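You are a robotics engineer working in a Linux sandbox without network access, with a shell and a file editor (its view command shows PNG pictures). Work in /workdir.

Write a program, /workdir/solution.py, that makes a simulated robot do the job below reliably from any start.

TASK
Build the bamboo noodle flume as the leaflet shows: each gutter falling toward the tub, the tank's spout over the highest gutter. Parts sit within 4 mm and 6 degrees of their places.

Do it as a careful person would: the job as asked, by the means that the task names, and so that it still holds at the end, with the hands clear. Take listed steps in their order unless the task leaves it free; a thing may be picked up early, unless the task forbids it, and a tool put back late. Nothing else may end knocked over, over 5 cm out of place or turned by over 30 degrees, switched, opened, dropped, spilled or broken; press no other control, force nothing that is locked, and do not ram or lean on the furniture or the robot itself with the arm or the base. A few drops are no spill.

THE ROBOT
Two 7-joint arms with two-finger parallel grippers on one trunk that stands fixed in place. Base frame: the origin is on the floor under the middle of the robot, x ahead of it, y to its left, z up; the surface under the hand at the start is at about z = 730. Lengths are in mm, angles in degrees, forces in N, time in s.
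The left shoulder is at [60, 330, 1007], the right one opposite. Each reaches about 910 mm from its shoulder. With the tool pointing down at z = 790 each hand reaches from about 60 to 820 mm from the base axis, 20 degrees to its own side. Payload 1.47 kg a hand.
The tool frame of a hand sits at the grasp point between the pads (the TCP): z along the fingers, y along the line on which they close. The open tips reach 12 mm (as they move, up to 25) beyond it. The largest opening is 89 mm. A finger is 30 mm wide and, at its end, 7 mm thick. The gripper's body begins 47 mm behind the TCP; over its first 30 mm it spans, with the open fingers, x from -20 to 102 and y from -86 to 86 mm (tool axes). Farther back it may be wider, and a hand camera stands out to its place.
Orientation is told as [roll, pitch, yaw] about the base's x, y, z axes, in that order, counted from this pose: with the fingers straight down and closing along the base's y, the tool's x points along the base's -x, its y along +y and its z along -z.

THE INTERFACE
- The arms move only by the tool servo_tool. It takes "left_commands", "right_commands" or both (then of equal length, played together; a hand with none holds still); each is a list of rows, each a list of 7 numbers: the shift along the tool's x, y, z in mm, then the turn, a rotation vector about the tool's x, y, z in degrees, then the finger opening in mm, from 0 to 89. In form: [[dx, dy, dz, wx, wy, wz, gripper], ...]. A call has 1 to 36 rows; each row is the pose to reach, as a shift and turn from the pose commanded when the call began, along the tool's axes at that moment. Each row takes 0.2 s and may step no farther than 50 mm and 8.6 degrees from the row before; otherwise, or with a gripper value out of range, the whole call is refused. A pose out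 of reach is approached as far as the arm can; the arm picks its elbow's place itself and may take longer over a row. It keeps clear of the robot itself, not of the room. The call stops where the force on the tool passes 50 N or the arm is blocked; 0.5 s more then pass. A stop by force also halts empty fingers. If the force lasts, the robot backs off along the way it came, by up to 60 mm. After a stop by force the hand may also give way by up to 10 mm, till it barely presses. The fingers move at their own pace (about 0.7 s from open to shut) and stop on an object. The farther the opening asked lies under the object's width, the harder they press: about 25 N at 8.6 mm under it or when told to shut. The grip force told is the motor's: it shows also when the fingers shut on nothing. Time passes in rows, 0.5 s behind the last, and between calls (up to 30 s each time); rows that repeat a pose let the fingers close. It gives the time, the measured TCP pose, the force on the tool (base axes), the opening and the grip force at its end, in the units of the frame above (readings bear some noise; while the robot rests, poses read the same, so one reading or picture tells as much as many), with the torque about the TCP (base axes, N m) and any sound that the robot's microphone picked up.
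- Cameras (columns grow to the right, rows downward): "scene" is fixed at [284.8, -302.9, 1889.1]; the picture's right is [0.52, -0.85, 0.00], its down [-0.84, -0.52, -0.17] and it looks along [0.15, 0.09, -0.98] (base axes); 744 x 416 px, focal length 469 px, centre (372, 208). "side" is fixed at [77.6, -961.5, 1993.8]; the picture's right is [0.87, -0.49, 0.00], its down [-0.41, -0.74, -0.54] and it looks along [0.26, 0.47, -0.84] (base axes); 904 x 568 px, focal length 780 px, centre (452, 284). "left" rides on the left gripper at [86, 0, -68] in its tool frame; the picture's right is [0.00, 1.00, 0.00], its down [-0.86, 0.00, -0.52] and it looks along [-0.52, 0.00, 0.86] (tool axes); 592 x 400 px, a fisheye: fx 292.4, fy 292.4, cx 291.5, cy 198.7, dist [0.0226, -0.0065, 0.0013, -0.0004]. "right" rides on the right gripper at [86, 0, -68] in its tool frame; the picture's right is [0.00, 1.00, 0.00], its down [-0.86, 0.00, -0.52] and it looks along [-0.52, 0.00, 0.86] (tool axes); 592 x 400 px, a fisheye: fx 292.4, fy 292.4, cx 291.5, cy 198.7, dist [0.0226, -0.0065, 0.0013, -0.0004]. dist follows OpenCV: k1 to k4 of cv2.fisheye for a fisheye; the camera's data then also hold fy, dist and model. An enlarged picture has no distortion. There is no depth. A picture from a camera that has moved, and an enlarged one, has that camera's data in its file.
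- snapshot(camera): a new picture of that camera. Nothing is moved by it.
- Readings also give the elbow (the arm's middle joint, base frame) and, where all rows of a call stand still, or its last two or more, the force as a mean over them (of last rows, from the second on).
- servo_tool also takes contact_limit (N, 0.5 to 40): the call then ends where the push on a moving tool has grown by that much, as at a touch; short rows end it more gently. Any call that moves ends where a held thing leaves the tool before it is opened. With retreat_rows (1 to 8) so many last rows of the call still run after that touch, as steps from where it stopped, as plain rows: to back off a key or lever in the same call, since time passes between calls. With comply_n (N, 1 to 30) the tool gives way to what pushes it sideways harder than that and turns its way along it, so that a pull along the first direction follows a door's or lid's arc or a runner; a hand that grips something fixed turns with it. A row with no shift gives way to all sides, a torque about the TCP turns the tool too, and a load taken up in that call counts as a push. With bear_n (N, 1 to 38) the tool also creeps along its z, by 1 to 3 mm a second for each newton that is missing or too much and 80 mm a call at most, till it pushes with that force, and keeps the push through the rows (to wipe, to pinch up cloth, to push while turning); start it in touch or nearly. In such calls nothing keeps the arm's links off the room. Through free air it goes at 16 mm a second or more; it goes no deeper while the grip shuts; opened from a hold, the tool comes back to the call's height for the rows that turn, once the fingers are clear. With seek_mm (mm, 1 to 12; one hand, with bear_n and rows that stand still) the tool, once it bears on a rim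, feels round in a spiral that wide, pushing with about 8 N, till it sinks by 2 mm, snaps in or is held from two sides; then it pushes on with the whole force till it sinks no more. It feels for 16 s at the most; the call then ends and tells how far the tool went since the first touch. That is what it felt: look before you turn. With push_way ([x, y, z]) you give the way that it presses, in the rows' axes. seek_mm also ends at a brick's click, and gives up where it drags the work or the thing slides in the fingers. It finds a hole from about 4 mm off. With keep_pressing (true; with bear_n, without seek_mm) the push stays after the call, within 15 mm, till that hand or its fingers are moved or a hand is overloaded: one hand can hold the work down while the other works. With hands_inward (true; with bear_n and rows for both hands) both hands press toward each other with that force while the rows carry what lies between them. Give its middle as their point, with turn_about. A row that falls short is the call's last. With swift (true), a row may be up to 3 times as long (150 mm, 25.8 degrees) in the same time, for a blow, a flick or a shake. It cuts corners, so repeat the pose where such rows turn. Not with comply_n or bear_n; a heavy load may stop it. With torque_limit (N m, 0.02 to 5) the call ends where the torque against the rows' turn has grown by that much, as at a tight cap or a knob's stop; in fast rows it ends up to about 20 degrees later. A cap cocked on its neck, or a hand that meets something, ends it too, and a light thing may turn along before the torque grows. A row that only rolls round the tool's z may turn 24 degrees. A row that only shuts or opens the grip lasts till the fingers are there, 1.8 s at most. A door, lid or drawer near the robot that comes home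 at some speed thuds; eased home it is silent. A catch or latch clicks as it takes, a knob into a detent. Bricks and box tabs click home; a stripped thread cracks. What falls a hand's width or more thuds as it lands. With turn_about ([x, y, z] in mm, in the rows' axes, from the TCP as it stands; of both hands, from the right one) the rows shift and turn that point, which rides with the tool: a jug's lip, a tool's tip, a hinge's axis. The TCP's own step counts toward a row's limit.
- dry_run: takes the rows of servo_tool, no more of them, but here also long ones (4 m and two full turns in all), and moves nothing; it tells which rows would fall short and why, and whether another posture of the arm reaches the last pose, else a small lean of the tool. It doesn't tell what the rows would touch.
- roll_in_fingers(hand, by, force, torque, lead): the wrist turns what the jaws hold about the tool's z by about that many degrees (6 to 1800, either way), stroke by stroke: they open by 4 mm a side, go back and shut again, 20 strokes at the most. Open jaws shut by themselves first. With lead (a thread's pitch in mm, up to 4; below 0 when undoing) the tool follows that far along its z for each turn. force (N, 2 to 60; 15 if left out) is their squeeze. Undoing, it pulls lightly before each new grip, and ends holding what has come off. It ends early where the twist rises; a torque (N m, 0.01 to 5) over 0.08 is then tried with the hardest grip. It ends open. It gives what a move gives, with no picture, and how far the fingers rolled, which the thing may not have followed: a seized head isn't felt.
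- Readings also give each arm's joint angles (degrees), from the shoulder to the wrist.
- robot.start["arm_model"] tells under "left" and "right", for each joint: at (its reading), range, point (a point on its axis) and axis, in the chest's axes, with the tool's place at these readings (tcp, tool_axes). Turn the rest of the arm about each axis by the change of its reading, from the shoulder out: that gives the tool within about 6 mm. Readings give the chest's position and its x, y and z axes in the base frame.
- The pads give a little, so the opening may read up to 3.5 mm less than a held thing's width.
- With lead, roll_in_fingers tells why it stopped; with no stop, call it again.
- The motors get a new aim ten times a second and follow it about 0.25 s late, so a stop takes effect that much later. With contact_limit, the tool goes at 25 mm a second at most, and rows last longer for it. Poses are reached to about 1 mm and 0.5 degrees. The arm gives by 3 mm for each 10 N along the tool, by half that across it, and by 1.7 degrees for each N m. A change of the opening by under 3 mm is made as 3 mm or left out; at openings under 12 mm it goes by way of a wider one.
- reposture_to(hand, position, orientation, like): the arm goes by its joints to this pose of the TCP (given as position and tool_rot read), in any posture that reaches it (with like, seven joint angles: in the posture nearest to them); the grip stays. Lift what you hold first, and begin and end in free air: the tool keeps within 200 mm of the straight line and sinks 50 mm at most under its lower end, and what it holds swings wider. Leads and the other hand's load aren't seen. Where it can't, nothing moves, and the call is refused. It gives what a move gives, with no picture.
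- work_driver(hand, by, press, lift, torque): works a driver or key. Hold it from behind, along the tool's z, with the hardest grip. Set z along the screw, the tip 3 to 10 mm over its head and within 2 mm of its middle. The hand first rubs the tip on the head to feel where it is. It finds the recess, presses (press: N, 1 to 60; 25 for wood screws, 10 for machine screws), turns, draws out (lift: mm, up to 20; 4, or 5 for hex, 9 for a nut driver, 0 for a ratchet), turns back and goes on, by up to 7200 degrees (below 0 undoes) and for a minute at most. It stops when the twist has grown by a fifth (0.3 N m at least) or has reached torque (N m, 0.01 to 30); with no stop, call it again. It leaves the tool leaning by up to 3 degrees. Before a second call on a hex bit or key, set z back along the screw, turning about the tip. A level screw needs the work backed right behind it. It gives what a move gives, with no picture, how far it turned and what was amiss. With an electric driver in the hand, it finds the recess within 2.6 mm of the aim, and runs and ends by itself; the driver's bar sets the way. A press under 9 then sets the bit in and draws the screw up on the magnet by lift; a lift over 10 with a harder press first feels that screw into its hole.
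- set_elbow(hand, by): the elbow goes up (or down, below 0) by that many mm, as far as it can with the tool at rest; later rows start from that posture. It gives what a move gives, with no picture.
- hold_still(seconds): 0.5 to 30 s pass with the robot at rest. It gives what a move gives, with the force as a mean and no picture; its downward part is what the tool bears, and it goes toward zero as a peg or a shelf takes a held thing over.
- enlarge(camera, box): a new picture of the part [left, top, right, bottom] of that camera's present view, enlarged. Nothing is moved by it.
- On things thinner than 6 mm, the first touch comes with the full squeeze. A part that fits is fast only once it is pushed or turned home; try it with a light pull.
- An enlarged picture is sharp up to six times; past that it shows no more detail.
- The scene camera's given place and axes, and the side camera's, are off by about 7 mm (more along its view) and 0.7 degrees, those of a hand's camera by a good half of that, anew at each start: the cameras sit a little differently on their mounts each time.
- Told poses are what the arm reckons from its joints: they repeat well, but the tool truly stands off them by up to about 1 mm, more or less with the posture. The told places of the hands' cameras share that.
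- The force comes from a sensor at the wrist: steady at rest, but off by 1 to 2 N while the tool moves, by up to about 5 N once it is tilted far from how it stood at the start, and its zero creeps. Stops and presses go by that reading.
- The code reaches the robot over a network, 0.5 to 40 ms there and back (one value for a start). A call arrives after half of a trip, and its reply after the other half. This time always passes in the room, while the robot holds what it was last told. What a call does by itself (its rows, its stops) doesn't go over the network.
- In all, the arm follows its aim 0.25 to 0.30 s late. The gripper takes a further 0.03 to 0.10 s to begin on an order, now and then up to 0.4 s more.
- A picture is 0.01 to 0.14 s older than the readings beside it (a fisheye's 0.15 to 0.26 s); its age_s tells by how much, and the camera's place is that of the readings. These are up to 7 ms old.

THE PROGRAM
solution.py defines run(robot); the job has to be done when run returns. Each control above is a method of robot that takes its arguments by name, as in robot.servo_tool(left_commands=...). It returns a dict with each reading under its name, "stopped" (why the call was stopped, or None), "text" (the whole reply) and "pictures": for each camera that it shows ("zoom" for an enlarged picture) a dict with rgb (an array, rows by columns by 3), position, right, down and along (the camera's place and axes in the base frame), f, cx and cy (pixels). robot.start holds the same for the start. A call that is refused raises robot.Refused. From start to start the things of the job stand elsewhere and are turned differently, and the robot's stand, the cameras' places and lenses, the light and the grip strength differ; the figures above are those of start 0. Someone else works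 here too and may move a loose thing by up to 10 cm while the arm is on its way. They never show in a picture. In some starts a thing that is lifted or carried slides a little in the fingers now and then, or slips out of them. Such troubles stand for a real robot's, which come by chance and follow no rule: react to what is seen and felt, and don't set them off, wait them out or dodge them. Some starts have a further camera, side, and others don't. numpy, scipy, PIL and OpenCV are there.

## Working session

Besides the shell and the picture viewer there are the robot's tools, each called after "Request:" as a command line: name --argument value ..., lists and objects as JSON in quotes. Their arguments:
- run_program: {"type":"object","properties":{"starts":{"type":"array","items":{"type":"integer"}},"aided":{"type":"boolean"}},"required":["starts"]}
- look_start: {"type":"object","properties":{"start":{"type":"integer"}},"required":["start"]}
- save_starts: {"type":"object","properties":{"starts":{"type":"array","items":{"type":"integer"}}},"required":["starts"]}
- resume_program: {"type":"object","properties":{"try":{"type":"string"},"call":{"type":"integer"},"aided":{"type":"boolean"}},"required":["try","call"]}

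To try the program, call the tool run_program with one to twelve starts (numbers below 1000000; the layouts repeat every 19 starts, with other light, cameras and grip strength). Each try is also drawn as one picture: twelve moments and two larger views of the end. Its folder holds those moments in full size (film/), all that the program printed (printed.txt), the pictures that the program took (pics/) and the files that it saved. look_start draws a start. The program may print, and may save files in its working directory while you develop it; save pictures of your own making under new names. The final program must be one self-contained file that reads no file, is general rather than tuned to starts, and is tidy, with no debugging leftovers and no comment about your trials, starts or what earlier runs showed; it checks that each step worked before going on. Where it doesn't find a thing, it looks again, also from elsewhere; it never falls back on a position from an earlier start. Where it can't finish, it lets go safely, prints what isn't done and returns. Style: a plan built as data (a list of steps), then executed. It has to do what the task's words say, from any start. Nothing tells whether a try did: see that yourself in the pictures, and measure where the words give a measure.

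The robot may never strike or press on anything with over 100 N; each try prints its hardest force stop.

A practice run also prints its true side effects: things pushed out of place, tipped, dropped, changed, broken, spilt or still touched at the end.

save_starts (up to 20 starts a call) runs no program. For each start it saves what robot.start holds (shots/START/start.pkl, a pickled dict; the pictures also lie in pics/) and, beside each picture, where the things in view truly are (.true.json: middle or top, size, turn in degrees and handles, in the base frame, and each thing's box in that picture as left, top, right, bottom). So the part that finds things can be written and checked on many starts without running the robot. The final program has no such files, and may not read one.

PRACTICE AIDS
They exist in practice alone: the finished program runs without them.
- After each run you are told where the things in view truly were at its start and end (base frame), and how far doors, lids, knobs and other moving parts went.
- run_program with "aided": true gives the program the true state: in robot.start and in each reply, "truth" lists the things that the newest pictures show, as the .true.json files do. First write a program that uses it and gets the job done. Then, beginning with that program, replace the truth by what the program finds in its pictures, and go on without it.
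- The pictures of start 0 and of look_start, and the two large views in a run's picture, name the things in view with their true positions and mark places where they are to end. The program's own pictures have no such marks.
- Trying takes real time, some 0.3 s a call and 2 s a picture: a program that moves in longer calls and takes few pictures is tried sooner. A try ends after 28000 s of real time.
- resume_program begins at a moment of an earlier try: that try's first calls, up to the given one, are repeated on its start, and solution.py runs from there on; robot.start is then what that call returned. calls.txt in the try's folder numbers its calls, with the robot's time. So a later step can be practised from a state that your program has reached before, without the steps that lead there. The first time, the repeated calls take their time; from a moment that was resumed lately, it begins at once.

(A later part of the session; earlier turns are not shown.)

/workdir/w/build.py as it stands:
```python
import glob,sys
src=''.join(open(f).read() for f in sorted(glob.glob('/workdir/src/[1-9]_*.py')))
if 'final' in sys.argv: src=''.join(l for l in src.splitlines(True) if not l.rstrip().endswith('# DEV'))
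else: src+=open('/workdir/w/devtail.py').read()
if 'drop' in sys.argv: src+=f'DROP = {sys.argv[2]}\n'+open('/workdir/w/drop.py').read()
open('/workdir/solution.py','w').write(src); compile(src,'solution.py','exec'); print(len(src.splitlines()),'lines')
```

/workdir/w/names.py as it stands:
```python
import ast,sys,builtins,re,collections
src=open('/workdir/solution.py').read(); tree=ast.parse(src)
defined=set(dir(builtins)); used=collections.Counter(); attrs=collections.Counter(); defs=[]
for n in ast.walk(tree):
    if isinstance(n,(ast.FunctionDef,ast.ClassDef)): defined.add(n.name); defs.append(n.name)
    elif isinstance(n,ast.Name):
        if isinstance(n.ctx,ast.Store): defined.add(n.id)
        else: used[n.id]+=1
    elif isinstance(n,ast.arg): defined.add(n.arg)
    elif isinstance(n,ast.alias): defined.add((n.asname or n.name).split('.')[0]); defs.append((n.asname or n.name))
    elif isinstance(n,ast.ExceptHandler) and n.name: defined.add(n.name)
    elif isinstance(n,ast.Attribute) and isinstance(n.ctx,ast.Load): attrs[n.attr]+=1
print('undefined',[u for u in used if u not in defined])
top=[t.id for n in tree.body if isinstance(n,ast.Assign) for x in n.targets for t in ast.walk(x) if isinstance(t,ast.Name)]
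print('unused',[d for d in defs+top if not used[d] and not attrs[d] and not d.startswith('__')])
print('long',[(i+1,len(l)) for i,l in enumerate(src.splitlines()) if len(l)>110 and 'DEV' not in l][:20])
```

Request:
run_program --starts '[93,94,95,96,97,98]'

```text
start 93: the program ran to its end; ended at 1566 s after 1094 calls; force stops 0; side effects: none; picture: runs/026_start93/film.png
truly, at the start (base frame, mm): flume board middle [530.0, -241.0, 740.0], turned -89.0 degrees; tank post middle [400.0, -82.0, 817.0], turned -90.0 degrees; long post middle [400.0, -362.0, 801.0], turned -90.0 degrees; long post middle [400.0, -194.0, 801.0], turned -90.0 degrees; medium post middle [647.0, -543.0, 778.0], turned -114.0 degrees; medium post middle [400.0, -250.0, 785.0], turned -90.0 degrees; short post middle [652.0, -173.0, 762.0], turned 91.0 degrees; short post middle [400.0, -306.0, 769.0], turned -90.0 degrees; bamboo gutter middle [333.0, 3.0, 752.0], turned 94.0 degrees; bamboo gutter middle [333.0, -203.0, 752.0], turned 88.0 degrees; bamboo gutter middle [308.0, -398.0, 752.0], turned -99.0 degrees; bamboo tank middle [683.0, 178.0, 770.0], turned -91.0 degrees; tank lid middle [531.0, 145.0, 743.0], turned -178.0 degrees; noodle tub middle [676.0, -638.0, 749.0], turned 93.0 degrees; straining basket middle [477.0, -648.0, 752.0], turned -177.0 degrees; dipping cup middle [340.0, 139.0, 758.0], turned 102.0 degrees
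truly, at the end (base frame, mm): flume board middle [530.0, -241.0, 740.0], turned -89.0 degrees; tank post middle [549.0, 34.0, 817.0], turned -92.0 degrees; long post middle [551.0, -120.0, 801.0], turned -59.0 degrees; long post middle [549.0, -40.0, 801.0], turned -79.0 degrees; medium post middle [552.0, -179.0, 785.0], turned -23.0 degrees; medium post middle [553.0, -260.0, 785.0], turned -129.0 degrees; short post middle [555.0, -400.0, 769.0], turned 90.0 degrees; short post middle [554.0, -320.0, 769.0], turned -159.0 degrees; bamboo gutter middle [555.0, -359.0, 812.0], turned -89.0 degrees; bamboo gutter middle [550.0, -80.0, 876.0], turned -89.0 degrees; bamboo gutter middle [552.0, -219.0, 844.0], turned -89.0 degrees; bamboo tank middle [550.0, 19.0, 926.0], turned -89.0 degrees; tank lid middle [550.0, 34.0, 972.0], turned -177.0 degrees; noodle tub middle [555.0, -480.0, 762.0], turned 111.0 degrees; straining basket middle [556.0, -482.0, 772.0], turned -155.0 degrees; dipping cup middle [484.0, -151.0, 771.0], turned 41.0 degrees
post 2: the short post slipped out of the fingers
post 1: the short post sits badly in the fingers
tank: the tank slipped out of the fingers
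post 7: the tank post isn't in its place
lid: the lid slipped out of the fingers
The flume is built.

start 94: the program ran to its end; ended at 945 s after 722 calls; force stops 0; side effects: none; picture: runs/026_start94/film.png
truly, at the start (base frame, mm): flume board middle [546.0, -143.0, 740.0], turned -87.0 degrees; tank post middle [400.0, -45.0, 817.0], turned -90.0 degrees; long post middle [399.0, -325.0, 801.0], turned -90.0 degrees; long post middle [399.0, -157.0, 801.0], turned -90.0 degrees; medium post middle [398.0, -381.0, 785.0], turned -90.0 degrees; medium post middle [399.0, -213.0, 785.0], turned -90.0 degrees; short post middle [383.0, 180.0, 762.0], turned 31.0 degrees; short post middle [252.0, -255.0, 762.0], turned 119.0 degrees; bamboo gutter middle [311.0, -8.0, 752.0], turned -89.0 degrees; bamboo gutter middle [320.0, -199.0, 752.0], turned -90.0 degrees; bamboo gutter middle [301.0, -423.0, 752.0], turned -83.0 degrees; bamboo tank middle [469.0, 244.0, 770.0], turned 115.0 degrees; tank lid middle [398.0, 87.0, 743.0], turned -85.0 degrees; noodle tub middle [684.0, -614.0, 749.0], turned 133.0 degrees; straining basket middle [468.0, -622.0, 752.0], turned -122.0 degrees; dipping cup middle [353.0, 254.0, 758.0], turned 19.0 degrees
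truly, at the end (base frame, mm): flume board middle [546.0, -143.0, 740.0], turned -87.0 degrees; tank post middle [557.0, 133.0, 817.0], turned -57.0 degrees; long post middle [564.0, -20.0, 801.0], turned -134.0 degrees; long post middle [560.0, 59.0, 801.0], turned -77.0 degrees; medium post middle [570.0, -161.0, 785.0], turned -57.0 degrees; medium post middle [566.0, -80.0, 785.0], turned -98.0 degrees; short post middle [573.0, -221.0, 769.0], turned 23.0 degrees; short post middle [576.0, -300.0, 769.0], turned 21.0 degrees; bamboo gutter middle [575.0, -260.0, 812.0], turned -87.0 degrees; bamboo gutter middle [561.0, 20.0, 876.0], turned -87.0 degrees; bamboo gutter middle [568.0, -120.0, 844.0], turned -87.0 degrees; bamboo tank middle [558.0, 119.0, 926.0], turned -87.0 degrees; tank lid middle [556.0, 134.0, 972.0], turned -63.0 degrees; noodle tub middle [580.0, -381.0, 762.0], turned 146.0 degrees; straining basket middle [580.0, -382.0, 772.0], turned -89.0 degrees; dipping cup middle [499.0, -54.0, 771.0], turned -45.0 degrees
The flume is built.

start 95: the program ran to its end; ended at 967 s after 734 calls; force stops 0; side effects: none; picture: runs/026_start95/film.png
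truly, at the start (base frame, mm): flume board middle [537.0, -250.0, 740.0], turned -90.0 degrees; tank post middle [411.0, -68.0, 817.0], turned -90.0 degrees; long post middle [410.0, -348.0, 801.0], turned -90.0 degrees; long post middle [410.0, -180.0, 801.0], turned -90.0 degrees; medium post middle [416.0, -567.0, 778.0], turned 160.0 degrees; medium post middle [675.0, -156.0, 778.0], turned -139.0 degrees; short post middle [411.0, -124.0, 769.0], turned -90.0 degrees; short post middle [410.0, -292.0, 769.0], turned -90.0 degrees; bamboo gutter middle [327.0, -41.0, 752.0], turned -85.0 degrees; bamboo gutter middle [306.0, -246.0, 752.0], turned -94.0 degrees; bamboo gutter middle [321.0, -500.0, 752.0], turned 89.0 degrees; bamboo tank middle [612.0, 177.0, 770.0], turned 35.0 degrees; tank lid middle [433.0, 150.0, 743.0], turned -123.0 degrees; noodle tub middle [717.0, -570.0, 749.0], turned -180.0 degrees; straining basket middle [572.0, -668.0, 752.0], turned 74.0 degrees; dipping cup middle [322.0, 128.0, 758.0], turned -92.0 degrees
truly, at the end (base frame, mm): flume board middle [537.0, -250.0, 740.0], turned -90.0 degrees; tank post middle [560.0, 25.0, 817.0], turned -70.0 degrees; long post middle [560.0, -129.0, 801.0], turned -70.0 degrees; long post middle [561.0, -49.0, 801.0], turned -83.0 degrees; medium post middle [560.0, -269.0, 785.0], turned -160.0 degrees; medium post middle [560.0, -189.0, 785.0], turned -89.0 degrees; short post middle [561.0, -329.0, 769.0], turned 149.0 degrees; short post middle [561.0, -409.0, 769.0], turned 178.0 degrees; bamboo gutter middle [561.0, -369.0, 812.0], turned -90.0 degrees; bamboo gutter middle [560.0, -88.0, 876.0], turned -90.0 degrees; bamboo gutter middle [559.0, -229.0, 844.0], turned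 -90.0 degrees; bamboo tank middle [560.0, 10.0, 926.0], turned -90.0 degrees; tank lid middle [560.0, 25.0, 972.0], turned -133.0 degrees; noodle tub middle [561.0, -489.0, 762.0], turned 170.0 degrees; straining basket middle [560.0, -490.0, 772.0], turned 95.0 degrees; dipping cup middle [493.0, -158.0, 771.0], turned 128.0 degrees
middle gutter: the gutter wasn't where it had been
The flume is built.

start 96: the program ran to its end; ended at 1087 s after 802 calls; force stops 0; side effects: none; picture: runs/026_start96/film.png
truly, at the start (base frame, mm): flume board middle [637.0, -200.0, 740.0], turned -90.0 degrees; tank post middle [503.0, -52.0, 817.0], turned -89.0 degrees; long post middle [510.0, -332.0, 801.0], turned -89.0 degrees; long post middle [506.0, -164.0, 801.0], turned -89.0 degrees; medium post middle [754.0, -211.0, 778.0], turned -160.0 degrees; medium post middle [507.0, -220.0, 785.0], turned -89.0 degrees; short post middle [504.0, -108.0, 769.0], turned -89.0 degrees; short post middle [508.0, -276.0, 769.0], turned -89.0 degrees; bamboo gutter middle [424.0, -19.0, 752.0], turned -78.0 degrees; bamboo gutter middle [407.0, -207.0, 752.0], turned -70.0 degrees; bamboo gutter middle [400.0, -410.0, 752.0], turned -96.0 degrees; bamboo tank middle [721.0, 193.0, 770.0], turned -90.0 degrees; tank lid middle [592.0, 242.0, 743.0], turned -116.0 degrees; noodle tub middle [688.0, -651.0, 749.0], turned 92.0 degrees; straining basket middle [566.0, -622.0, 752.0], turned -88.0 degrees; dipping cup middle [452.0, 154.0, 758.0], turned 23.0 degrees
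truly, at the end (base frame, mm): flume board middle [637.0, -200.0, 740.0], turned -90.0 degrees; tank post middle [660.0, 75.0, 817.0], turned -69.0 degrees; long post middle [660.0, 1.0, 801.0], turned -39.0 degrees; long post middle [661.0, -79.0, 801.0], turned -139.0 degrees; medium post middle [660.0, -140.0, 785.0], turned -100.0 degrees; medium post middle [660.0, -219.0, 785.0], turned -148.0 degrees; short post middle [660.0, -279.0, 769.0], turned 12.0 degrees; short post middle [660.0, -360.0, 769.0], turned -179.0 degrees; bamboo gutter middle [660.0, -178.0, 844.0], turned -90.0 degrees; bamboo gutter middle [660.0, -318.0, 812.0], turned -90.0 degrees; bamboo gutter middle [660.0, -38.0, 876.0], turned -90.0 degrees; bamboo tank middle [661.0, 60.0, 926.0], turned -90.0 degrees; tank lid middle [661.0, 75.0, 972.0], turned -76.0 degrees; noodle tub middle [660.0, -440.0, 762.0], turned 112.0 degrees; straining basket middle [661.0, -441.0, 772.0], turned -77.0 degrees; dipping cup middle [594.0, -109.0, 771.0], turned -39.0 degrees
tank: the tank wasn't where it had been
first cup: the cup slipped out of the fingers
The flume is built.

start 97: the program ran to its end; ended at 937 s after 702 calls; force stops 0; side effects: none; picture: runs/026_start97/film.png
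truly, at the start (base frame, mm): flume board middle [637.0, -200.0, 740.0], turned -90.0 degrees; tank post middle [500.0, -32.0, 817.0], turned -90.0 degrees; long post middle [500.0, -312.0, 801.0], turned -90.0 degrees; long post middle [500.0, -144.0, 801.0], turned -90.0 degrees; medium post middle [420.0, -524.0, 778.0], turned 34.0 degrees; medium post middle [371.0, -194.0, 778.0], turned -83.0 degrees; short post middle [368.0, -116.0, 762.0], turned 40.0 degrees; short post middle [366.0, -272.0, 762.0], turned -119.0 degrees; bamboo gutter middle [416.0, 25.0, 752.0], turned 80.0 degrees; bamboo gutter middle [435.0, -197.0, 752.0], turned -89.0 degrees; bamboo gutter middle [425.0, -397.0, 752.0], turned -90.0 degrees; bamboo tank middle [858.0, 161.0, 770.0], turned -70.0 degrees; tank lid middle [496.0, 292.0, 743.0], turned -137.0 degrees; noodle tub middle [787.0, -648.0, 749.0], turned 52.0 degrees; straining basket middle [512.0, -586.0, 752.0], turned 83.0 degrees; dipping cup middle [559.0, 151.0, 758.0], turned -97.0 degrees
truly, at the end (base frame, mm): flume board middle [637.0, -200.0, 740.0], turned -90.0 degrees; tank post middle [659.0, 75.0, 817.0], turned -71.0 degrees; long post middle [660.0, -79.0, 801.0], turned -70.0 degrees; long post middle [660.0, 1.0, 801.0], turned -61.0 degrees; medium post middle [660.0, -139.0, 785.0], turned -166.0 degrees; medium post middle [660.0, -219.0, 785.0], turned -93.0 degrees; short post middle [661.0, -359.0, 769.0], turned -50.0 degrees; short post middle [660.0, -279.0, 769.0], turned 162.0 degrees; bamboo gutter middle [660.0, -319.0, 812.0], turned -90.0 degrees; bamboo gutter middle [661.0, -39.0, 876.0], turned -90.0 degrees; bamboo gutter middle [659.0, -179.0, 844.0], turned -90.0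 degrees; bamboo tank middle [660.0, 60.0, 926.0], turned -90.0 degrees; tank lid middle [661.0, 75.0, 972.0], turned 133.0 degrees; noodle tub middle [661.0, -440.0, 762.0], turned 14.0 degrees; straining basket middle [661.0, -442.0, 772.0], turned 93.0 degrees; dipping cup middle [594.0, -109.0, 771.0], turned -158.0 degrees
The flume is built.

start 98: the program ran to its end; ended at 932 s after 710 calls; force stops 0; side effects: none; picture: runs/026_start98/film.png
truly, at the start (base frame, mm): flume board middle [538.0, -315.0, 740.0], turned -90.0 degrees; tank post middle [409.0, -127.0, 817.0], turned -91.0 degrees; long post middle [405.0, -407.0, 801.0], turned -91.0 degrees; long post middle [408.0, -239.0, 801.0], turned -91.0 degrees; medium post middle [404.0, -463.0, 785.0], turned -91.0 degrees; medium post middle [320.0, 20.0, 778.0], turned 157.0 degrees; short post middle [313.0, 113.0, 762.0], turned -2.0 degrees; short post middle [658.0, -196.0, 762.0], turned -174.0 degrees; bamboo gutter middle [325.0, -101.0, 752.0], turned -89.0 degrees; bamboo gutter middle [310.0, -303.0, 752.0], turned -103.0 degrees; bamboo gutter middle [295.0, -509.0, 752.0], turned -93.0 degrees; bamboo tank middle [585.0, 118.0, 770.0], turned -55.0 degrees; tank lid middle [407.0, 79.0, 743.0], turned -173.0 degrees; noodle tub middle [714.0, -713.0, 749.0], turned 119.0 degrees; straining basket middle [434.0, -795.0, 752.0], turned -64.0 degrees; dipping cup middle [400.0, -49.0, 758.0], turned 91.0 degrees
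truly, at the end (base frame, mm): flume board middle [538.0, -315.0, 740.0], turned -90.0 degrees; tank post middle [563.0, -40.0, 817.0], turned -91.0 degrees; long post middle [561.0, -195.0, 801.0], turned -1.0 degrees; long post middle [563.0, -114.0, 801.0], turned -51.0 degrees; medium post middle [562.0, -334.0, 785.0], turned -71.0 degrees; medium post middle [562.0, -254.0, 785.0], turned 116.0 degrees; short post middle [561.0, -395.0, 769.0], turned -132.0 degrees; short post middle [561.0, -474.0, 769.0], turned 106.0 degrees; bamboo gutter middle [562.0, -294.0, 844.0], turned -90.0 degrees; bamboo gutter middle [563.0, -154.0, 876.0], turned -91.0 degrees; bamboo gutter middle [561.0, -434.0, 812.0], turned -90.0 degrees; bamboo tank middle [563.0, -54.0, 926.0], turned -91.0 degrees; tank lid middle [564.0, -40.0, 972.0], turned 167.0 degrees; noodle tub middle [561.0, -554.0, 762.0], turned 170.0 degrees; straining basket middle [561.0, -556.0, 772.0], turned -35.0 degrees; dipping cup middle [496.0, -224.0, 771.0], turned -39.0 degrees
The flume is built.
```

```bash
cd /workdir; python3 w/odd.py 026 "guess|elbow|UNFOLD|row 1$" | cut -c1-175 | head -100
```

```text
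== 026_start93
 341   robot: heard: thud | stopped in row 12 (right hand): the held thing left the tool; the commanded pose is now the measured one
 341 SLIP <short post [553.0 -319.2 848.6] y70.6 t0> (553,-321,897 h71 l10 r0)
 353 found <short post [630.1 -323.0 744.5] y90.4 t91>
 360 scrutiny <short post [630.2 -322.9 744.5] y88.8 t90> 1.00
 360 TROUBLE post 2 the short post slipped out of the fingers
 409 plan post 1 right 41.33 False (665,-323,761 h-1 l15 r-0) (603,122,761 h134 l15 r-0) short post
 422 ASIDE the short post sits badly in the fingers
 425 TROUBLE post 1 the short post sits badly in the fingers
 440 plan post 1 right 42.66 False (665,-315,765 h-1 l15 r-20) (649,-57,766 h89 l15 r10) short post
 472 scrutiny <short post [644.4 -91.8 744.7] y178.8 t90> 1.00
 472 plan post 1 left 21.15 False (645,-43,761 h-91 l52 r0) (462,106,779 h20 l-38 r0) short post
 687   robot: stopped in row 9 (left hand): the held thing left the tool; the commanded pose is now the measured one
 687 SLIP <tank [607.2 103.4 879.1] y-89.7 t0> (607,105,948 h-30 l0 r0)
 698 found <tank [577.2 105.5 757.9] y-77.7 t90>
 705 scrutiny <tank [577.1 105.2 757.7] y-77.8 t90> 1.00
 705 scrutiny <tank [577.1 105.2 757.6] y-77.8 t90> 1.00
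 705 TROUBLE tank the tank slipped out of the fingers
 713 verify post 7 0.25 [4.4 2.2 5.3] [-0.1 0.2 -0.0]
 717 verify post 7 0.45 [1.4 -1.8 2.6] [0.0 -0.5 -0.0]
 721 verify post 7 0.27 [1.5 -0.9 2.7] [0.5 -0.7 -0.0]
 728 scrutiny <tank post [549.2 34.5 734.8] y-89.2 t1> 0.36
 728 scrutiny <tank post [548.7 34.2 733.6] y-89.2 t1> 0.36
 737 found <tank post [550.2 35.1 740.6] y93.6 t12>
 743 scrutiny <tank post [550.2 35.5 739.8] y93.6 t12> 0.92
 743 TROUBLE post 7 the tank post isn't in its place
 751 plan post 7 right 13.65 False (529,15,880 h111 l14 r-11) (644,-120,873 h20 l10 r0) tank post
 779 plan post 7 right 21.76 False (511,93,778 h-168 l-30 r6) (625,185,797 h-15 l60 r0) tank
 901   robot: heard: thud | stopped in row 6 (left hand): the held thing left the tool; the commanded pose is now the measured one
 901 SLIP <lid [528.1 150.1 904.4] y-0.1 t1> (528,151,944 h-20 l-0 r-0)
 913 found <lid [490.5 150.1 730.0] y0.0 t0>
 926 scrutiny <lid [491.3 150.2 730.2] y0.0 t2> 0.92
 926 TROUBLE lid the lid slipped out of the fingers
1074 verify middle gutter 0.98 [-1.4 1.3 2.9] [1.4 0.0 -0.3]
1082 verify lowest gutter 0.98 [3.2 -5.0 -8.3] [-7.5 0.1 0.5]
1094 real 1389.05 cpu 128.74
   elbows 9
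== 026_start94
 387 lowered short post 11.00 [0.3 -0.1] (0, 0)
 388 pressed short post 0.70 [0.3 -0.7] (0, 0)
 416 load gutter 0.99 foot [0.3 2.9 0.2] rot [4.3 -0.1 -0.3] 43.60
 421 load gutter 1.00 foot [-0.5 -5.3 2.0] rot [-8.5 -0.5 0.5] 43.20
 455 load gutter 1.00 foot [-6.6 -1.4 -7.5] rot [-1.4 -8.9 -0.3] 43.60
 505 load gutter 0.99 foot [0.2 5.0 1.6] rot [7.4 -0.1 0.6] 43.20
 557 verify tank 0.00 [-0.4 0.5 -0.1] [0.1 -0.0 0.0]
 706 verify middle gutter 1.00 [1.5 -1.8 -2.0] [-1.8 0.5 0.1]
 710 verify lowest gutter 0.97 [3.3 -4.6 -7.5] [-7.6 0.0 0.6]
 722 real 944.47 cpu 49.10
   elbows 4
== 026_start95
 166 board 1.00 [-2.4 2.3 -0.1]
 192 load long post 0.99 foot [-0.6 -0.9 -12.5] rot [-0.0 -0.2 -0.0] 27.70
 235 board 0.97 [3.0 -1.6 -0.1]
 375 load short post 1.00 foot [0.5 -0.6 -5.0] rot [0.2 0.1 0.0] 27.20
 439 absent <gutter [322.4 -500.3 729.9] y88.5 t0> 0.06
 450 found <gutter [367.4 -537.4 730.0] y90.8 t0>
 457 scrutiny <gutter [366.6 -537.3 729.2] y90.8 t1> 0.90
 457 scrutiny <gutter [366.6 -537.3 729.2] y90.8 t1> 0.89
 457 TROUBLE middle gutter the gutter wasn't where it had been
 480 load gutter 1.00 foot [-1.2 2.0 0.6] rot [5.4 -0.3 -0.2] 43.10
 530 board 1.00 [-2.8 1.4 -0.2]
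 644 board 1.00 [-2.5 2.0 0.2]
 683 board 0.80 [3.0 -2.3 -0.1]
 718 verify middle gutter 1.00 [1.3 -2.1 -2.2] [-1.7 0.1 0.1]
 734 real 965.88 cpu 51.56
   elbows 3
== 026_start96
 450 load gutter 1.00 foot [-0.3 -2.0 0.1] rot [-4.3 -0.1 0.3] 43.60
 517 absent <tank [718.5 208.6 730.3] y-89.8 t0> 0.00
 528 found <tank [769.0 175.5 730.0] y-88.9 t0>
 537 scrutiny <tank [769.0 175.5 729.6] y-89.3 t0> 0.72
 537 TROUBLE tank the tank wasn't where it had been
 626   robot: stopped in row 6 (left hand): the held thing left the tool; the commanded pose is now the measured one
 626 SLIP <cup [513.5 41.8 800.1] y-26.5 t1> (511,16,864 h3 l20 r6)
 638 found <cup [502.0 55.8 730.0] y0.0 t0>
 646 scrutiny <cup [502.3 54.8 731.1] y0.0 t0> 1.00
 646 TROUBLE first cup the cup slipped out of the fingers
 753 board 0.91 [-1.8 4.2 -4.3]
 754 verify first cup 1.00 [3.3 2.4 0.2] [-0.1 0.0 -0.0]
 758 verify first cup 1.00 [3.2 0.8 0.4] [-0.2 0.2 -0.0]
 761 board 0.98 [-0.5 -3.0 -0.7]
 782 verify middle gutter 0.97 [2.8 -4.0 -5.9] [-7.0 -0.2 0.9]
 790 verify lowest gutter 0.98 [2.8 -4.7 -6.6] [-7.1 -0.1 0.4]
 802 real 1056.79 cpu 63.69
   elbows 3
== 026_start97
 690 verify lowest gutter 0.97 [-1.1 2.2 4.6] [2.7 -0.1 0.2]
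 702 real 928.08 cpu 43.67
   elbows 3
== 026_start98
 454 load gutter 0.99 foot [-0.1 -3.2 0.1] rot [-5.3 -0.2 0.3] 43.20
 691 verify middle gutter 0.98 [2.7 -4.3 -6.3] [-6.7 -0.3 0.4]
 699 verify lowest gutter 0.98 [2.1 -2.6 -3.9] [-3.9 0.2 0.5]
 710 real 870.55 cpu 43.14
   elbows 4
```

```bash
cd /workdir && python3 w/build.py final && python3 w/names.py; wc -l solution.py; grep -n -i -E "DEV|open\(|pickle|imwrite|truth|aided" solution.py | head; ls; ls runs 2>/dev/null | tail -5
```

```text
2025 lines
undefined []
unused ['run']
long []
2025 solution.py
pics
runs
shots
solution.py
src
start0
w
026_start94
026_start95
026_start96
026_start97
026_start98
```

```bash
cd /workdir && cat w/endv.py; cat w/build.py
```

```text
import sys,glob,os,numpy as np,cv2
from PIL import Image
rows=[]
for d in sorted(glob.glob(f'/workdir/runs/{sys.argv[1]}*')):
    fs=sorted([f for f in glob.glob(d+'/pics/*.png') if not os.path.basename(f).startswith('000')],key=lambda f:int(os.path.basename(f).split('_')[0]))
    if len(fs)<40: continue
    def red(f):
        a=np.array(Image.open(f).convert('RGB')).astype(float)+10
        return ((a[...,0]/a[...,1]>2.0)&(a[...,1]/a[...,2]<1.3)).mean()
    whole=[f for f in fs[-20:] if 'zoom' not in f]; zoom=[f for f in fs[-20:] if 'zoom' in f]
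    pick=[max(whole,key=red)]+sorted(sorted(zoom,key=red)[-2:])
    ims=[]
    for f,W in zip(pick,(444,200,200)):
        im=np.array(Image.open(f).convert('RGB')); k=min(W/im.shape[1],300/im.shape[0]); im=cv2.resize(im,None,fx=k,fy=k,interpolation=cv2.INTER_AREA)[:300,:W]
        ims.append(np.pad(im,((0,300-im.shape[0]),(0,W-im.shape[1]),(0,0))))
    im=np.ascontiguousarray(np.hstack(ims)); cv2.putText(im,os.path.basename(d),(450,290),0,0.6,(255,255,0),1,cv2.LINE_AA); rows.append(im)
rows+=[np.zeros_like(rows[0])]*(len(rows)%2)
Image.fromarray(np.vstack([np.hstack(rows[i:i+2]) for i in range(0,len(rows),2)])).save('/workdir/w/m1.png')
import glob,sys
src=''.join(open(f).read() for f in sorted(glob.glob('/workdir/src/[1-9]_*.py')))
if 'final' in sys.argv: src=''.join(l for l in src.splitlines(True) if not l.rstrip().endswith('# DEV'))
else: src+=open('/workdir/w/devtail.py').read()
if 'drop' in sys.argv: src+=f'DROP = {sys.argv[2]}\n'+open('/workdir/w/drop.py').read()
open('/workdir/solution.py','w').write(src); compile(src,'solution.py','exec'); print(len(src.splitlines()),'lines')
```

```bash
cd /workdir && wc -c solution.py && sed -n 1,520p solution.py
```

```text
98145 solution.py
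"""Builds the bamboo noodle flume that the leaflet shows.

The hand cameras survey the table and are calibrated on the holes of the board. The parts are
then put in place one by one in the leaflet's order (see STEPS). Each part is looked at right
before it is taken, again in the fingers over its place, and once more after it has been let go.
Lengths are in mm, angles in degrees, and places in the robot's base frame unless said otherwise.
"""
import copy
import itertools
from collections import Counter, namedtuple
from functools import cached_property, lru_cache

import cv2
import numpy as np
from scipy.ndimage import gaussian_filter1d
from scipy.spatial.distance import cdist
from scipy.spatial.transform import Rotation

TABLE = 730.0
WORK_LO, WORK_HI = np.array([170.0, -1000.0]), np.array([1060.0, 620.0])
EX, EY, EZ = np.eye(3)


# ---------------------------------------------------------------------------------------------
# Geometry
# ---------------------------------------------------------------------------------------------

def turn(vector):
    return Rotation.from_rotvec(np.asarray(vector, float), degrees=True).as_matrix()


def spin(angle):
    return turn(angle * EZ)


def unit(v):
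    v = np.asarray(v, float)
    return v / (np.linalg.norm(v, axis=-1, keepdims=True) + 1e-12)


def wrap(angle):
    return (angle + 180.0) % 360.0 - 180.0


def bearing(v):
    return float(np.degrees(np.arctan2(v[1], v[0])))


def angle_between(a, b):
    return float(np.degrees(np.arccos(np.clip(unit(a) @ unit(b), -1, 1))))


def spaced(a, b, step):
    """Points from a to b, no farther apart than step."""
    a, b = np.asarray(a, float), np.asarray(b, float)
    return np.linspace(a, b, int(np.ceil(np.linalg.norm(b - a) / step)) + 1)


def lattice(lo, hi, step):
    axes = [spaced(a, b, step) for a, b in zip(lo, hi)]
    return np.stack(np.meshgrid(*axes, indexing="ij"), -1).reshape(-1, len(axes))


def box_skin(lo, hi, step):
    points = lattice(lo, hi, step)
    return points[(np.isclose(points, lo) | np.isclose(points, hi)).any(1)]


def rays(count, start=0.0, sweep=360.0):
    a = np.radians(start + sweep * (np.arange(count) + 0.5) / count)
    return np.stack([np.cos(a), np.sin(a), 0 * a], -1)


def ring(radius, z, count=12):
    return radius * rays(count) + z * EZ


class Pose:
    def __init__(self, p=(0, 0, 0), R=np.eye(3)):
        self.p, self.R = np.array(p, float), np.array(R, float)

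    def __mul__(self, other):
        return Pose(self.out(other.p), self.R @ other.R)

    def inverse(self):
        return Pose(-self.p @ self.R, self.R.T)

    def out(self, points):
        return np.asarray(points) @ self.R.T + self.p

    def into(self, points):
        return (np.asarray(points) - self.p) @ self.R

    def shifted(self, by):
        return Pose(self.p + by, self.R)

    def at_height(self, z):
        return Pose([*self.p[:2], z], self.R)

    def turned(self, R, about):
        return Pose(about + R @ (self.p - about), R @ self.R)


# ---------------------------------------------------------------------------------------------
# The things of the job
# ---------------------------------------------------------------------------------------------

class Shape:
    """A kind of thing in its own frame: the origin is under its middle, z is up.

    cloud: points of its surface; edges: rows of point, tangent and the normals of the two faces
    that meet there; cones: round walls, whose outline depends on the viewer; marks: groups of
    points that have (weight above 0) or lack (below 0) some colours, to find the thing by when it
    stands upright; colours: those that show when it has fallen; period: the turn that repeats its
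    looks, 0 if it is round; peg: the length of a thin peg on its top.
    """

    def __init__(self, name, colours, period=0, peg=0.0):
        self.name, self.colours, self.period, self.peg = name, tuple(colours.split()), period, peg
        self.cloud, self.edges = np.zeros((0, 3)), np.zeros((0, 4, 3))
        self.cones, self.marks = [], []

    @property
    def height(self):
        return self.cloud[:, 2].max()

    @property
    def radius(self):
        return np.hypot(*self.cloud[:, :2].T).max()

    def add_surface(self, points):
        self.cloud = np.vstack([self.cloud, points])

    def add_edge(self, *columns):
        self.edges = np.vstack([self.edges, np.stack(np.broadcast_arrays(*columns), 1)])

    def add_line(self, a, b, face, other_face, step=4):
        self.add_edge(spaced(a, b, step)[1:-1], unit(np.subtract(b, a)), face, other_face)

    def add_hole(self, x, y, z, radius):
        out = rays(int(12 + radius))
        self.add_edge(radius * out + [x, y, z], np.cross(EZ, out), EZ, EZ)

    def add_lathe(self, profile, rims=(), walls=(), frame=Pose()):
        """A body of revolution; the (radius, z) profile runs from the bottom up its outside."""
        profile = np.array(profile, float)
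        slopes = unit(np.diff(profile, axis=0))
        for a, b in zip(profile, profile[1:]):
            for r, z in spaced(a, b, 1.4):
                self.add_surface(frame.out(ring(r, z, int(4.5 * r) + 1)))
        for i in rims:
            r, z = profile[i]
            out = rays(int(14 + 1.4 * r))
            faces = [dz * out - dr * EZ for dr, dz in slopes[i - 1:i + 1]]
            self.add_edge(frame.out(r * out + z * EZ),
                          *[v @ frame.R.T for v in (np.cross(EZ, out), *faces)])
        self.cones += [(frame, *profile[i], *profile[i + 1], 0 * EX) for i in walls]

    def add_block(self, length, width, height):
        x, y = length / 2, width / 2
        self.add_surface(lattice([-x, -y, height], [x, y, height], 1.4))
        corners = np.array([[-x, -y, height], [x, -y, height], [x, y, height], [-x, y, height]])
        for a, b in zip(corners, np.roll(corners, -1, 0)):
            self.add_line(a, b, EZ, EZ, step=8)

    def add_mark(self, colours, weight, *points):
        self.marks.append((tuple(colours.split()), weight, np.vstack(points)))

    def at_rest(self, R):
        """Its pose in an attitude, with its middle over the origin and its lowest point at z = 0."""
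        return Pose([*-R[:2, 2] * self.height / 2, -(self.cloud @ R[2]).min()], R)

    def marks_when_turned(self, R):
        """Marks for any attitude: its colours within its outline from above, and none around."""
        points = self.cloud @ R.T
        corner = points[:, :2].min(0) - 15
        top = np.full((70, 70), -999, np.float32)
        np.maximum.at(top, tuple(np.rint((points[:, :2] - corner) / 3).astype(int).T), points[:, 2])
        narrow, wide, wider = (op(top, np.ones((k, k), np.uint8))
                               for op, k in ((cv2.erode, 3), (cv2.dilate, 3), (cv2.dilate, 5)))
        marks = []
        for weight, where, z in ((1, narrow > -999, top), (-1, (wide == -999) & (wider > -999), wider)):
            spots = np.c_[corner + 3 * np.argwhere(where), z[where]]
            marks.append((self.colours, weight, np.random.default_rng(0).permutation(spots)[:32] @ R))
        return marks

    def outline(self, eye):
        """The edge points that face an eye, and their tangents."""
        sight = unit(eye - self.edges[:, 0])
        facing = np.einsum("nfk,nk->nf", self.edges[:, 2:], sight).max(1) > 0.12
        points, tangents = [self.edges[facing, 0]], [self.edges[facing, 1]]
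        for frame, r0, z0, r1, z1, open_side in self.cones:
            seen_from = frame.into(eye)
            cosine = (r0 + (r1 - r0) / (z1 - z0) * (seen_from[2] - z0)) / np.hypot(*seen_from[:2])
            if abs(cosine) < 0.85:
                for side in (-1, 1):
                    out = spin(bearing(seen_from) + side * np.degrees(np.arccos(cosine)))[:, 0]
                    if out @ open_side <= 0:
                        a, b = frame.out([r0 * out + z0 * EZ, r1 * out + z1 * EZ])
                        points.append(spaced(a, b, 3)[1:-1])
                        tangents.append(np.broadcast_to(unit(b - a), points[-1].shape))
        points, tangents = np.vstack(points), np.vstack(tangents)
        in_sight = ~self.hides(points, eye)
        return points[in_sight], tangents[in_sight]

    def hides(self, points, eye):
        """Which of the points lie behind its own round walls."""
        hidden = np.zeros(len(points), bool)
        on_the_way = points + np.arange(2.0, 110.0, 3.0)[:, None, None] * unit(eye - points)
        for frame, r0, z0, r1, z1, open_side in self.cones:
            q = frame.into(on_the_way)
            inside = np.hypot(q[..., 0], q[..., 1]) < np.interp(q[..., 2], [z0, z1], [r0, r1]) - 0.8
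            beside = (q[..., 2] > z0) & (q[..., 2] < z1) & (q @ open_side <= 0)
            hidden |= ((inside[1:] != inside[:-1]) & beside[1:] & beside[:-1]).any(0)
        return hidden

    def lookalikes(self, pose, any_way=False):
        """The pose, and those others in which it shows much the same outline; with any_way also
        those in which it is upside down or has its spout elsewhere."""
        spins = {0: [0], 180: [0, 180], 360: range(0, 360, 12) if any_way else [0]}[self.period]
        flips = [0, 180] if any_way and self.period != 180 else [0]
        return [pose * Pose().turned(turn(flip * EX) @ spin(angle), (self.height - self.peg) / 2 * EZ)
                for flip in flips for angle in spins]


BOARD_TOP, HOLE_FLOOR, RECESS_FLOOR, PEG = 20.0, 7.0, 13.0, 11.0
FLUME_Y, CUP_Y = 23.1, -43.9
POST_XS = (159.0, 79.0, 19.0, -61.0, -121.0, -201.0, -275.2)       # from the tub to the tank
TUB_X, CUP_XS = 240.0, (49.0, -91.0)
GUTTER_FRAME = Pose([0, 0, 38.1], turn(4.0 * EY))                  # the trough's axis; x falls
GUTTER_TWIN = GUTTER_FRAME * Pose(R=spin(180)) * GUTTER_FRAME.inverse()     # only the feet differ


def make_post(name, length):
    shape, cap, node = Shape(name, "green pale", peg=PEG), length - PEG, 0.62 * (length - 3)
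    shape.add_lathe([(0, 0), (12, 0), (14, 3), (14, node - 2.5), (14, node + 2.5), (14, cap), (6, cap),
                     (6, length - 3), (4, length), (0, length)], rims=(2, 3, 4, 5, 8), walls=(2, 4, 6))
    shape.add_mark("pale", 0.7, ring(7, cap + 3, 8))
    shape.add_mark("pale", -0.7, ring(22, cap + 3))
    shape.add_mark("pale green", 0.5, spaced([0, 0, 22], [0, 0, cap - 8], 8))
    shape.add_mark("pale green", -0.5, [0, 0, length + 16], [0, 0, length + 24])
    return shape


def make_gutter():
    shape, frame, half = Shape("gutter", "green pale olive", 180), GUTTER_FRAME, 80.0
    arc = rays(44, 180, 180)[:, [2, 0, 1]]
    for x in spaced(-half, half, 1.4):
        shape.add_surface(frame.out(np.vstack([22 * arc, 18 * arc]) + x * EX))
    for x in (-40, 40):
        shape.add_lathe([(0, 0), (12, 0), (12, 15 - x / 15)], rims=(1,), walls=(1,), frame=Pose(x * EX))
    shape.cones.append((frame * Pose(R=turn(90 * EY)), 21.7, -half, 21.7, half, -EX))
    along, arc = frame.R[:, 0], arc[1::3]
    for side, (radius, facing) in itertools.product((-1, 1), ((21.7, 1), (18, -1))):
        shape.add_line(*frame.out([[x, radius * side, 0] for x in (-half, half)]), EZ, EZ)
        shape.add_edge(frame.out(radius * arc + side * half * EX), np.cross(EX, arc) @ frame.R.T,
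                       side * along, facing * arc @ frame.R.T)
        shape.add_line(*frame.out([[facing * half, y * side, 0] for y in (18, 22)]), EZ, EZ, 0.8)
    shape.add_mark("pale", 1, lattice([-72, -10, 36], [72, 10, 36], 20))
    shape.add_mark("pale", -0.6, lattice([-66, -32, 36], [66, 32, 36], 64))
    shape.add_mark("pale", -0.4, [-90, 0, 36], [90, 0, 36])
    return shape


def make_tank():
    shape = Shape("tank", "green pale olive", 360)
    shape.add_lathe([(0, 0), (27, 0), (27, 14), (27, 18), (27, 80), (22.4, 80), (22.4, 20), (0, 20)],
                    rims=(1, 2, 3, 4, 5), walls=(1, 2, 3))
    shape.add_lathe([(0, 0), (5, 0), (5, 29.4), (0, 29.4)], rims=(2,), walls=(1,),
                    frame=Pose([27, 0, 32.4], turn(99 * EY)))
    shape.add_mark("olive dark", 0.7, ring(14, 80))
    shape.add_mark("olive dark", -0.7, ring(34, 80))
    shape.add_mark("pale green", 0.3, ring(25, 80), ring(25, 64))
    shape.add_mark("pale green", 0.3, spaced([36, 0, 31], [54, 0, 28], 6))
    shape.add_mark("pale green", -0.3, [[46, y, 29] for y in (-14, 14)])
    return shape


def make_lid():
    shape = Shape("lid", "wood")
    shape.add_lathe([(0, 0), (19.5, 0), (21, 7), (28, 7), (28, 11.5), (26, 13), (8.7, 13), (8.7, 25),
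                     (6.5, 27), (0, 27)], rims=(3, 4, 7))
    shape.add_mark("wood", 1, ring(20, 14), ring(8, 14, 4))
    shape.add_mark("wood", -1, ring(37, 14))
    return shape


def make_vessel(name, outside, inside, foot, rim, height, wall, floor, rims=(1, 2)):
    shape = Shape(name, outside)
    shape.add_lathe([(0, 0), (foot, 0), (rim, height), (rim - wall, height), (foot - wall, floor),
                     (0, floor)], rims, walls=(1,))
    shape.add_mark(inside, 1, ring(rim - 11, height, 16), ring(rim / 3, height, 6))
    shape.add_mark(inside, -1, ring(rim + 8, height, 16))
    return shape


def make_cup():
    shape = make_vessel("cup", "red", "dark", 22.5, 28, 55, 3, 4, rims=(1, 2, 3))
    shape.add_mark("red", 0.6, ring(26, 55), ring(25, 40))
    return shape


def make_board():
    shape = Shape("board", "wood", 360)
    shape.add_block(610, 160, BOARD_TOP)
    for x, y, radius in ([(x, FLUME_Y, 14.1) for x in POST_XS] + [(TUB_X, FLUME_Y, 47.4)]
                         + [(x, CUP_Y, 24.3) for x in CUP_XS]):
        shape.add_hole(x, y, BOARD_TOP, radius)
    shape.add_mark("wood", 0.6, lattice([-295, -70, 20], [295, 70, 20], 150))
    shape.add_mark("wood", -0.6, lattice([-280, -90, 20], [280, 90, 20], 190),
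                   [[x, y, 20] for x in (-315, 315) for y in (-50, 50)])
    shape.add_mark("wood", -0.4, [[x, FLUME_Y, 20] for x in POST_XS])
    shape.add_mark("wood", 0.4, [[x, -FLUME_Y + 10, 20] for x in POST_XS])
    return shape


def make_rack():
    shape = Shape("rack", "dark", 180)
    shape.add_block(390, 46, 20)
    inside = lattice([-188, -16, 20], [188, 16, 20], 33)
    shape.add_mark("dark", 0.6, inside)
    shape.add_mark("table", -0.4, inside)
    shape.add_mark("table", 0.4, lattice([-180, -36, 20], [180, 36, 20], 72))
    shape.add_mark("dark", 0.2, [[x, y, 20] for x in (-188, 188) for y in (-14, 14)])
    shape.add_mark("dark", -0.3, [[x, y, 20] for x in (-205, 205) for y in (-14, 14)])
    return shape


def make_carton():
    shape = Shape("carton", "blue", 180)
    shape.add_block(200, 116, 40)
    shape.add_mark("blue", 1, lattice([-92, -50, 40], [92, 50, 40], 50))
    shape.add_mark("blue", -1, box_skin([-110, -68], [110, 68], 50) @ np.eye(2, 3) + 40 * EZ)
    return shape


def make_leaflet():
    """A card that leans back along x; it is found by the pictures in its lowest row."""
    shape, face = Shape("leaflet", "table", 360), Pose(R=turn(29.5 * EY))
    shape.add_surface(face.out(lattice([0, -212, 0], [0, 212, 305], 1.4)))
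    shape.add_surface(lattice([150, -212, 250], [200, 212, 250], 1.4))

    def printed(y0, z0, y1, z1):
        return face.out(spaced([0, y0, z0], [0, y1, z1], 12))

    pictures = printed(-190, 36, -80, 36), printed(-190, 56, -80, 56), printed(-40, 25, 50, 40)
    paper = (printed(-190, 18, -80, 18), printed(-190, 72, -80, 72), printed(-208, 30, -208, 60),
             printed(-65, 50, -40, 70), printed(0, 10, 60, 15))
    shape.add_mark("wood dark red olive green straw", 0.5, *pictures)
    shape.add_mark("table", -0.5, *pictures)
    shape.add_mark("table", 0.5, *paper)
    return shape


SHAPES = {shape.name: shape for shape in (
    make_board(), make_rack(), make_leaflet(), make_carton(),
    make_vessel("tub", "birch", "birch", 43.5, 55, 36.3, 4.5, 5),
    make_vessel("basket", "straw", "straw", 35, 49, 41.8, 3, 3),
    make_cup(), make_lid(), make_tank(), make_gutter(),
    make_post("tank post", 160), make_post("long post", 128),
    make_post("medium post", 96), make_post("short post", 64))}


class Thing:
    def __init__(self, kind, pose):
        self.kind, self.shape, self.pose = kind, SHAPES[kind], pose
        self.drawn = None
        self.seat = None                            # its pose on the board, once it is in place

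    @property
    def middle(self):
        return self.pose.out(self.shape.height / 2 * EZ)

    @property
    def axis(self):
        """The direction of its length."""
        return self.pose.R[:, 0 if self.kind == "gutter" else 2]

    @property
    def tilt(self):
        return angle_between(self.pose.R[:, 2], EZ)

    @property
    def ends_in_doubt(self):
        """A gutter's high end can be told from its low end only where it stands level."""
        return self.kind == "gutter" and self.tilt > 2.5

    @property
    def flat_attitude(self):
        """The nearest attitude in which its length is level."""
        return turn(np.degrees(np.arcsin(self.axis[2])) * unit(np.cross(EZ, self.axis))) @ self.pose.R

    @property
    def top(self):
        return self.hull[:, 2].max()

    @property
    def marks(self):
        return self.shape.marks if self.tilt < 15 else self.shape.marks_when_turned(self.pose.R)

    @property
    def hull(self):
        """Enough points of its surface to bound it."""
        return self.pose.out(self.shape.cloud[::7])

    def cells(self):
        """The cells of the relief that the thing covers, and its height in each."""
        if self.drawn is None or self.drawn[0] is not self.pose:
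            points = self.pose.out(self.shape.cloud)
            points = points[np.argsort(-points[:, 2])]
            cells, first = np.unique(Relief.cell(points), return_index=True)
            self.drawn = self.pose, cells, points[first, 2].astype(np.float32)
        return self.drawn[1:]


class Relief:
    """The height of the highest thing over each spot of the table."""

    STEP, LO, SIZE = 2.0, np.array([-100.0, -1200.0]), (700, 1050)

    def __init__(self, things):
        self.top = np.full(self.SIZE[0] * self.SIZE[1], TABLE, np.float32)
        for thing in things:
            cells, heights = thing.cells()
            self.top[cells] = np.maximum(self.top[cells], heights)
        self.widened = {0: self.top}

    @classmethod
    def cell(cls, points):
        i = np.clip((points[..., :2] - cls.LO) / cls.STEP, 0, np.subtract(cls.SIZE, 1)).astype(int)
        return i[..., 0] * cls.SIZE[1] + i[..., 1]

    def under(self, points, margin=0):
        """The highest height within the margin around each point."""
        if margin not in self.widened:
            size = 2 * int(margin / self.STEP) + 1
            disc = cv2.getStructuringElement(cv2.MORPH_ELLIPSE, (size, size))
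            self.widened[margin] = cv2.dilate(self.top.reshape(self.SIZE), disc).ravel()
        return self.widened[margin][self.cell(points)]

    def hides(self, points, eye):
        lengths = np.arange(2.0, 330.0, 3.0)[:, None, None]
        on_the_way = points + lengths * unit(eye - points)
        near = lengths[..., 0] < np.linalg.norm(eye - points, axis=1)
        return (near & (self.under(on_the_way) > on_the_way[..., 2] + 1)).any(0)


# ---------------------------------------------------------------------------------------------
# The gripper, in the tool's frame
# ---------------------------------------------------------------------------------------------

def tip_length(gap):
    return float(np.interp(gap, [0, 28, 45, 60, 89], [24.5, 24, 22.3, 20, 12]))


@lru_cache(maxsize=None)
def finger_parts(gap):
    """Points on the pads, the fingers' backs and the links that carry them."""
    tip, y = tip_length(gap), gap / 2
    elbow = np.array([np.interp(gap, [5, 28, 60, 89], v)
                      for v in ([0, 0, 0, 0], [55, 65, 77, 86], [-41, -47, -57, -70])])
    knuckle = np.array([0, y + 15, tip - 44])
    one_side = (box_skin([-15, y, tip - 38], [15, y + 7, tip], 7.5),
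                box_skin([-9, y + 7, tip - 48], [9, y + 15, tip - 8], 9),
                np.vstack([spaced(a + x * EX, b + x * EX, 7) for x in (-1, 0, 1) for a, b, x in (
                    (knuckle, elbow, 8 * x), (elbow, np.array([0, 45, -95]), 8 * x),
                    (knuckle - 12 * EY, np.array([0, 20, -65]), 14 * x))]))
    return [part * [1, side, 1] for side in (-1, 1) for part in one_side]


GRIPPER_BODY = np.vstack([
    box_skin([-22, -53, -78], [30, 53, -48], 11), box_skin([-38, -53, -160], [38, 53, -78], 14),
    box_skin([72, -15, -102], [110, 15, -62], 10), box_skin([37, -15, -130], [85, 15, -102], 14),
    box_skin([-57, -25, -124], [-30, 25, -78], 14),
    *[ring(46, z, 16) for z in range(-290, -150, 20)]])


# ---------------------------------------------------------------------------------------------
# Seeing
# ---------------------------------------------------------------------------------------------

# Colours as logarithms relative to the table top: (brightness, red - green, green - blue),
# then the spread of each.
COLOURS = {
    "table": ((-0.15, 0.00, -0.01), (0.40, 0.03, 0.055)),
    "wood": ((-0.55, 0.35, 0.29), (0.30, 0.06, 0.06)),
    "pale": ((-0.30, 0.03, 0.26), (0.25, 0.035, 0.07)),
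    "green": ((-1.00, -0.20, 0.62), (0.35, 0.09, 0.20)),
    "olive": ((-1.55, 0.06, 0.33), (0.40, 0.05, 0.10)),
    "dark": ((-2.00, 0.10, 0.02), (0.60, 0.13, 0.12)),
    "red": ((-1.30, 0.80, 0.10), (0.50, 0.22, 0.10)),
    "straw": ((-0.85, 0.25, 0.52), (0.30, 0.05, 0.08)),
    "birch": ((-0.25, 0.13, 0.20), (0.25, 0.035, 0.05)),
    "blue": ((-0.70, -0.30, -0.45), (0.50, 0.18, 0.20)),
}


class View:
    """A picture of a hand camera, whole or enlarged. The mount, which all views of that camera
    share, corrects the place that the picture tells."""

    def __init__(self, picture, tool, gap, mount):
        self.picture, self.tool, self.mount = picture, tool, mount
        self.told = Pose(picture["position"],
                         np.transpose([picture[k] for k in ("right", "down", "along")]))
        self.rgb = cv2.GaussianBlur(np.asarray(picture["rgb"], np.float32), (0, 0), 0.8)
        light = cv2.GaussianBlur(self.rgb.mean(2), (0, 0), 6)[..., None] + 40
        self.slopes = [cv2.Sobel(self.rgb, -1, *d, ksize=3) / (8 * light) for d in ((1, 0), (0, 1))]
        rows, columns = np.indices(self.rgb.shape[:2])
        right, down = (columns - picture["cx"]) / picture["f"], (rows - picture["cy"]) / picture["f"]
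        self.free = np.pad(np.ones(np.subtract(rows.shape, 12), bool), 6)
        if "dist" in picture:                       # the gripper's body fills the lowest rows
            self.free &= (down < 0.555) & (np.hypot(right, down) < 1.09)
        else:
            self.free &= down < 0.64
        self.free = self.without(*[tool.out(p) for p in finger_parts(round(gap))]).free

    @property
    def camera(self):
        return self.told * Pose(self.mount[:3], turn(self.mount[3:]))
```

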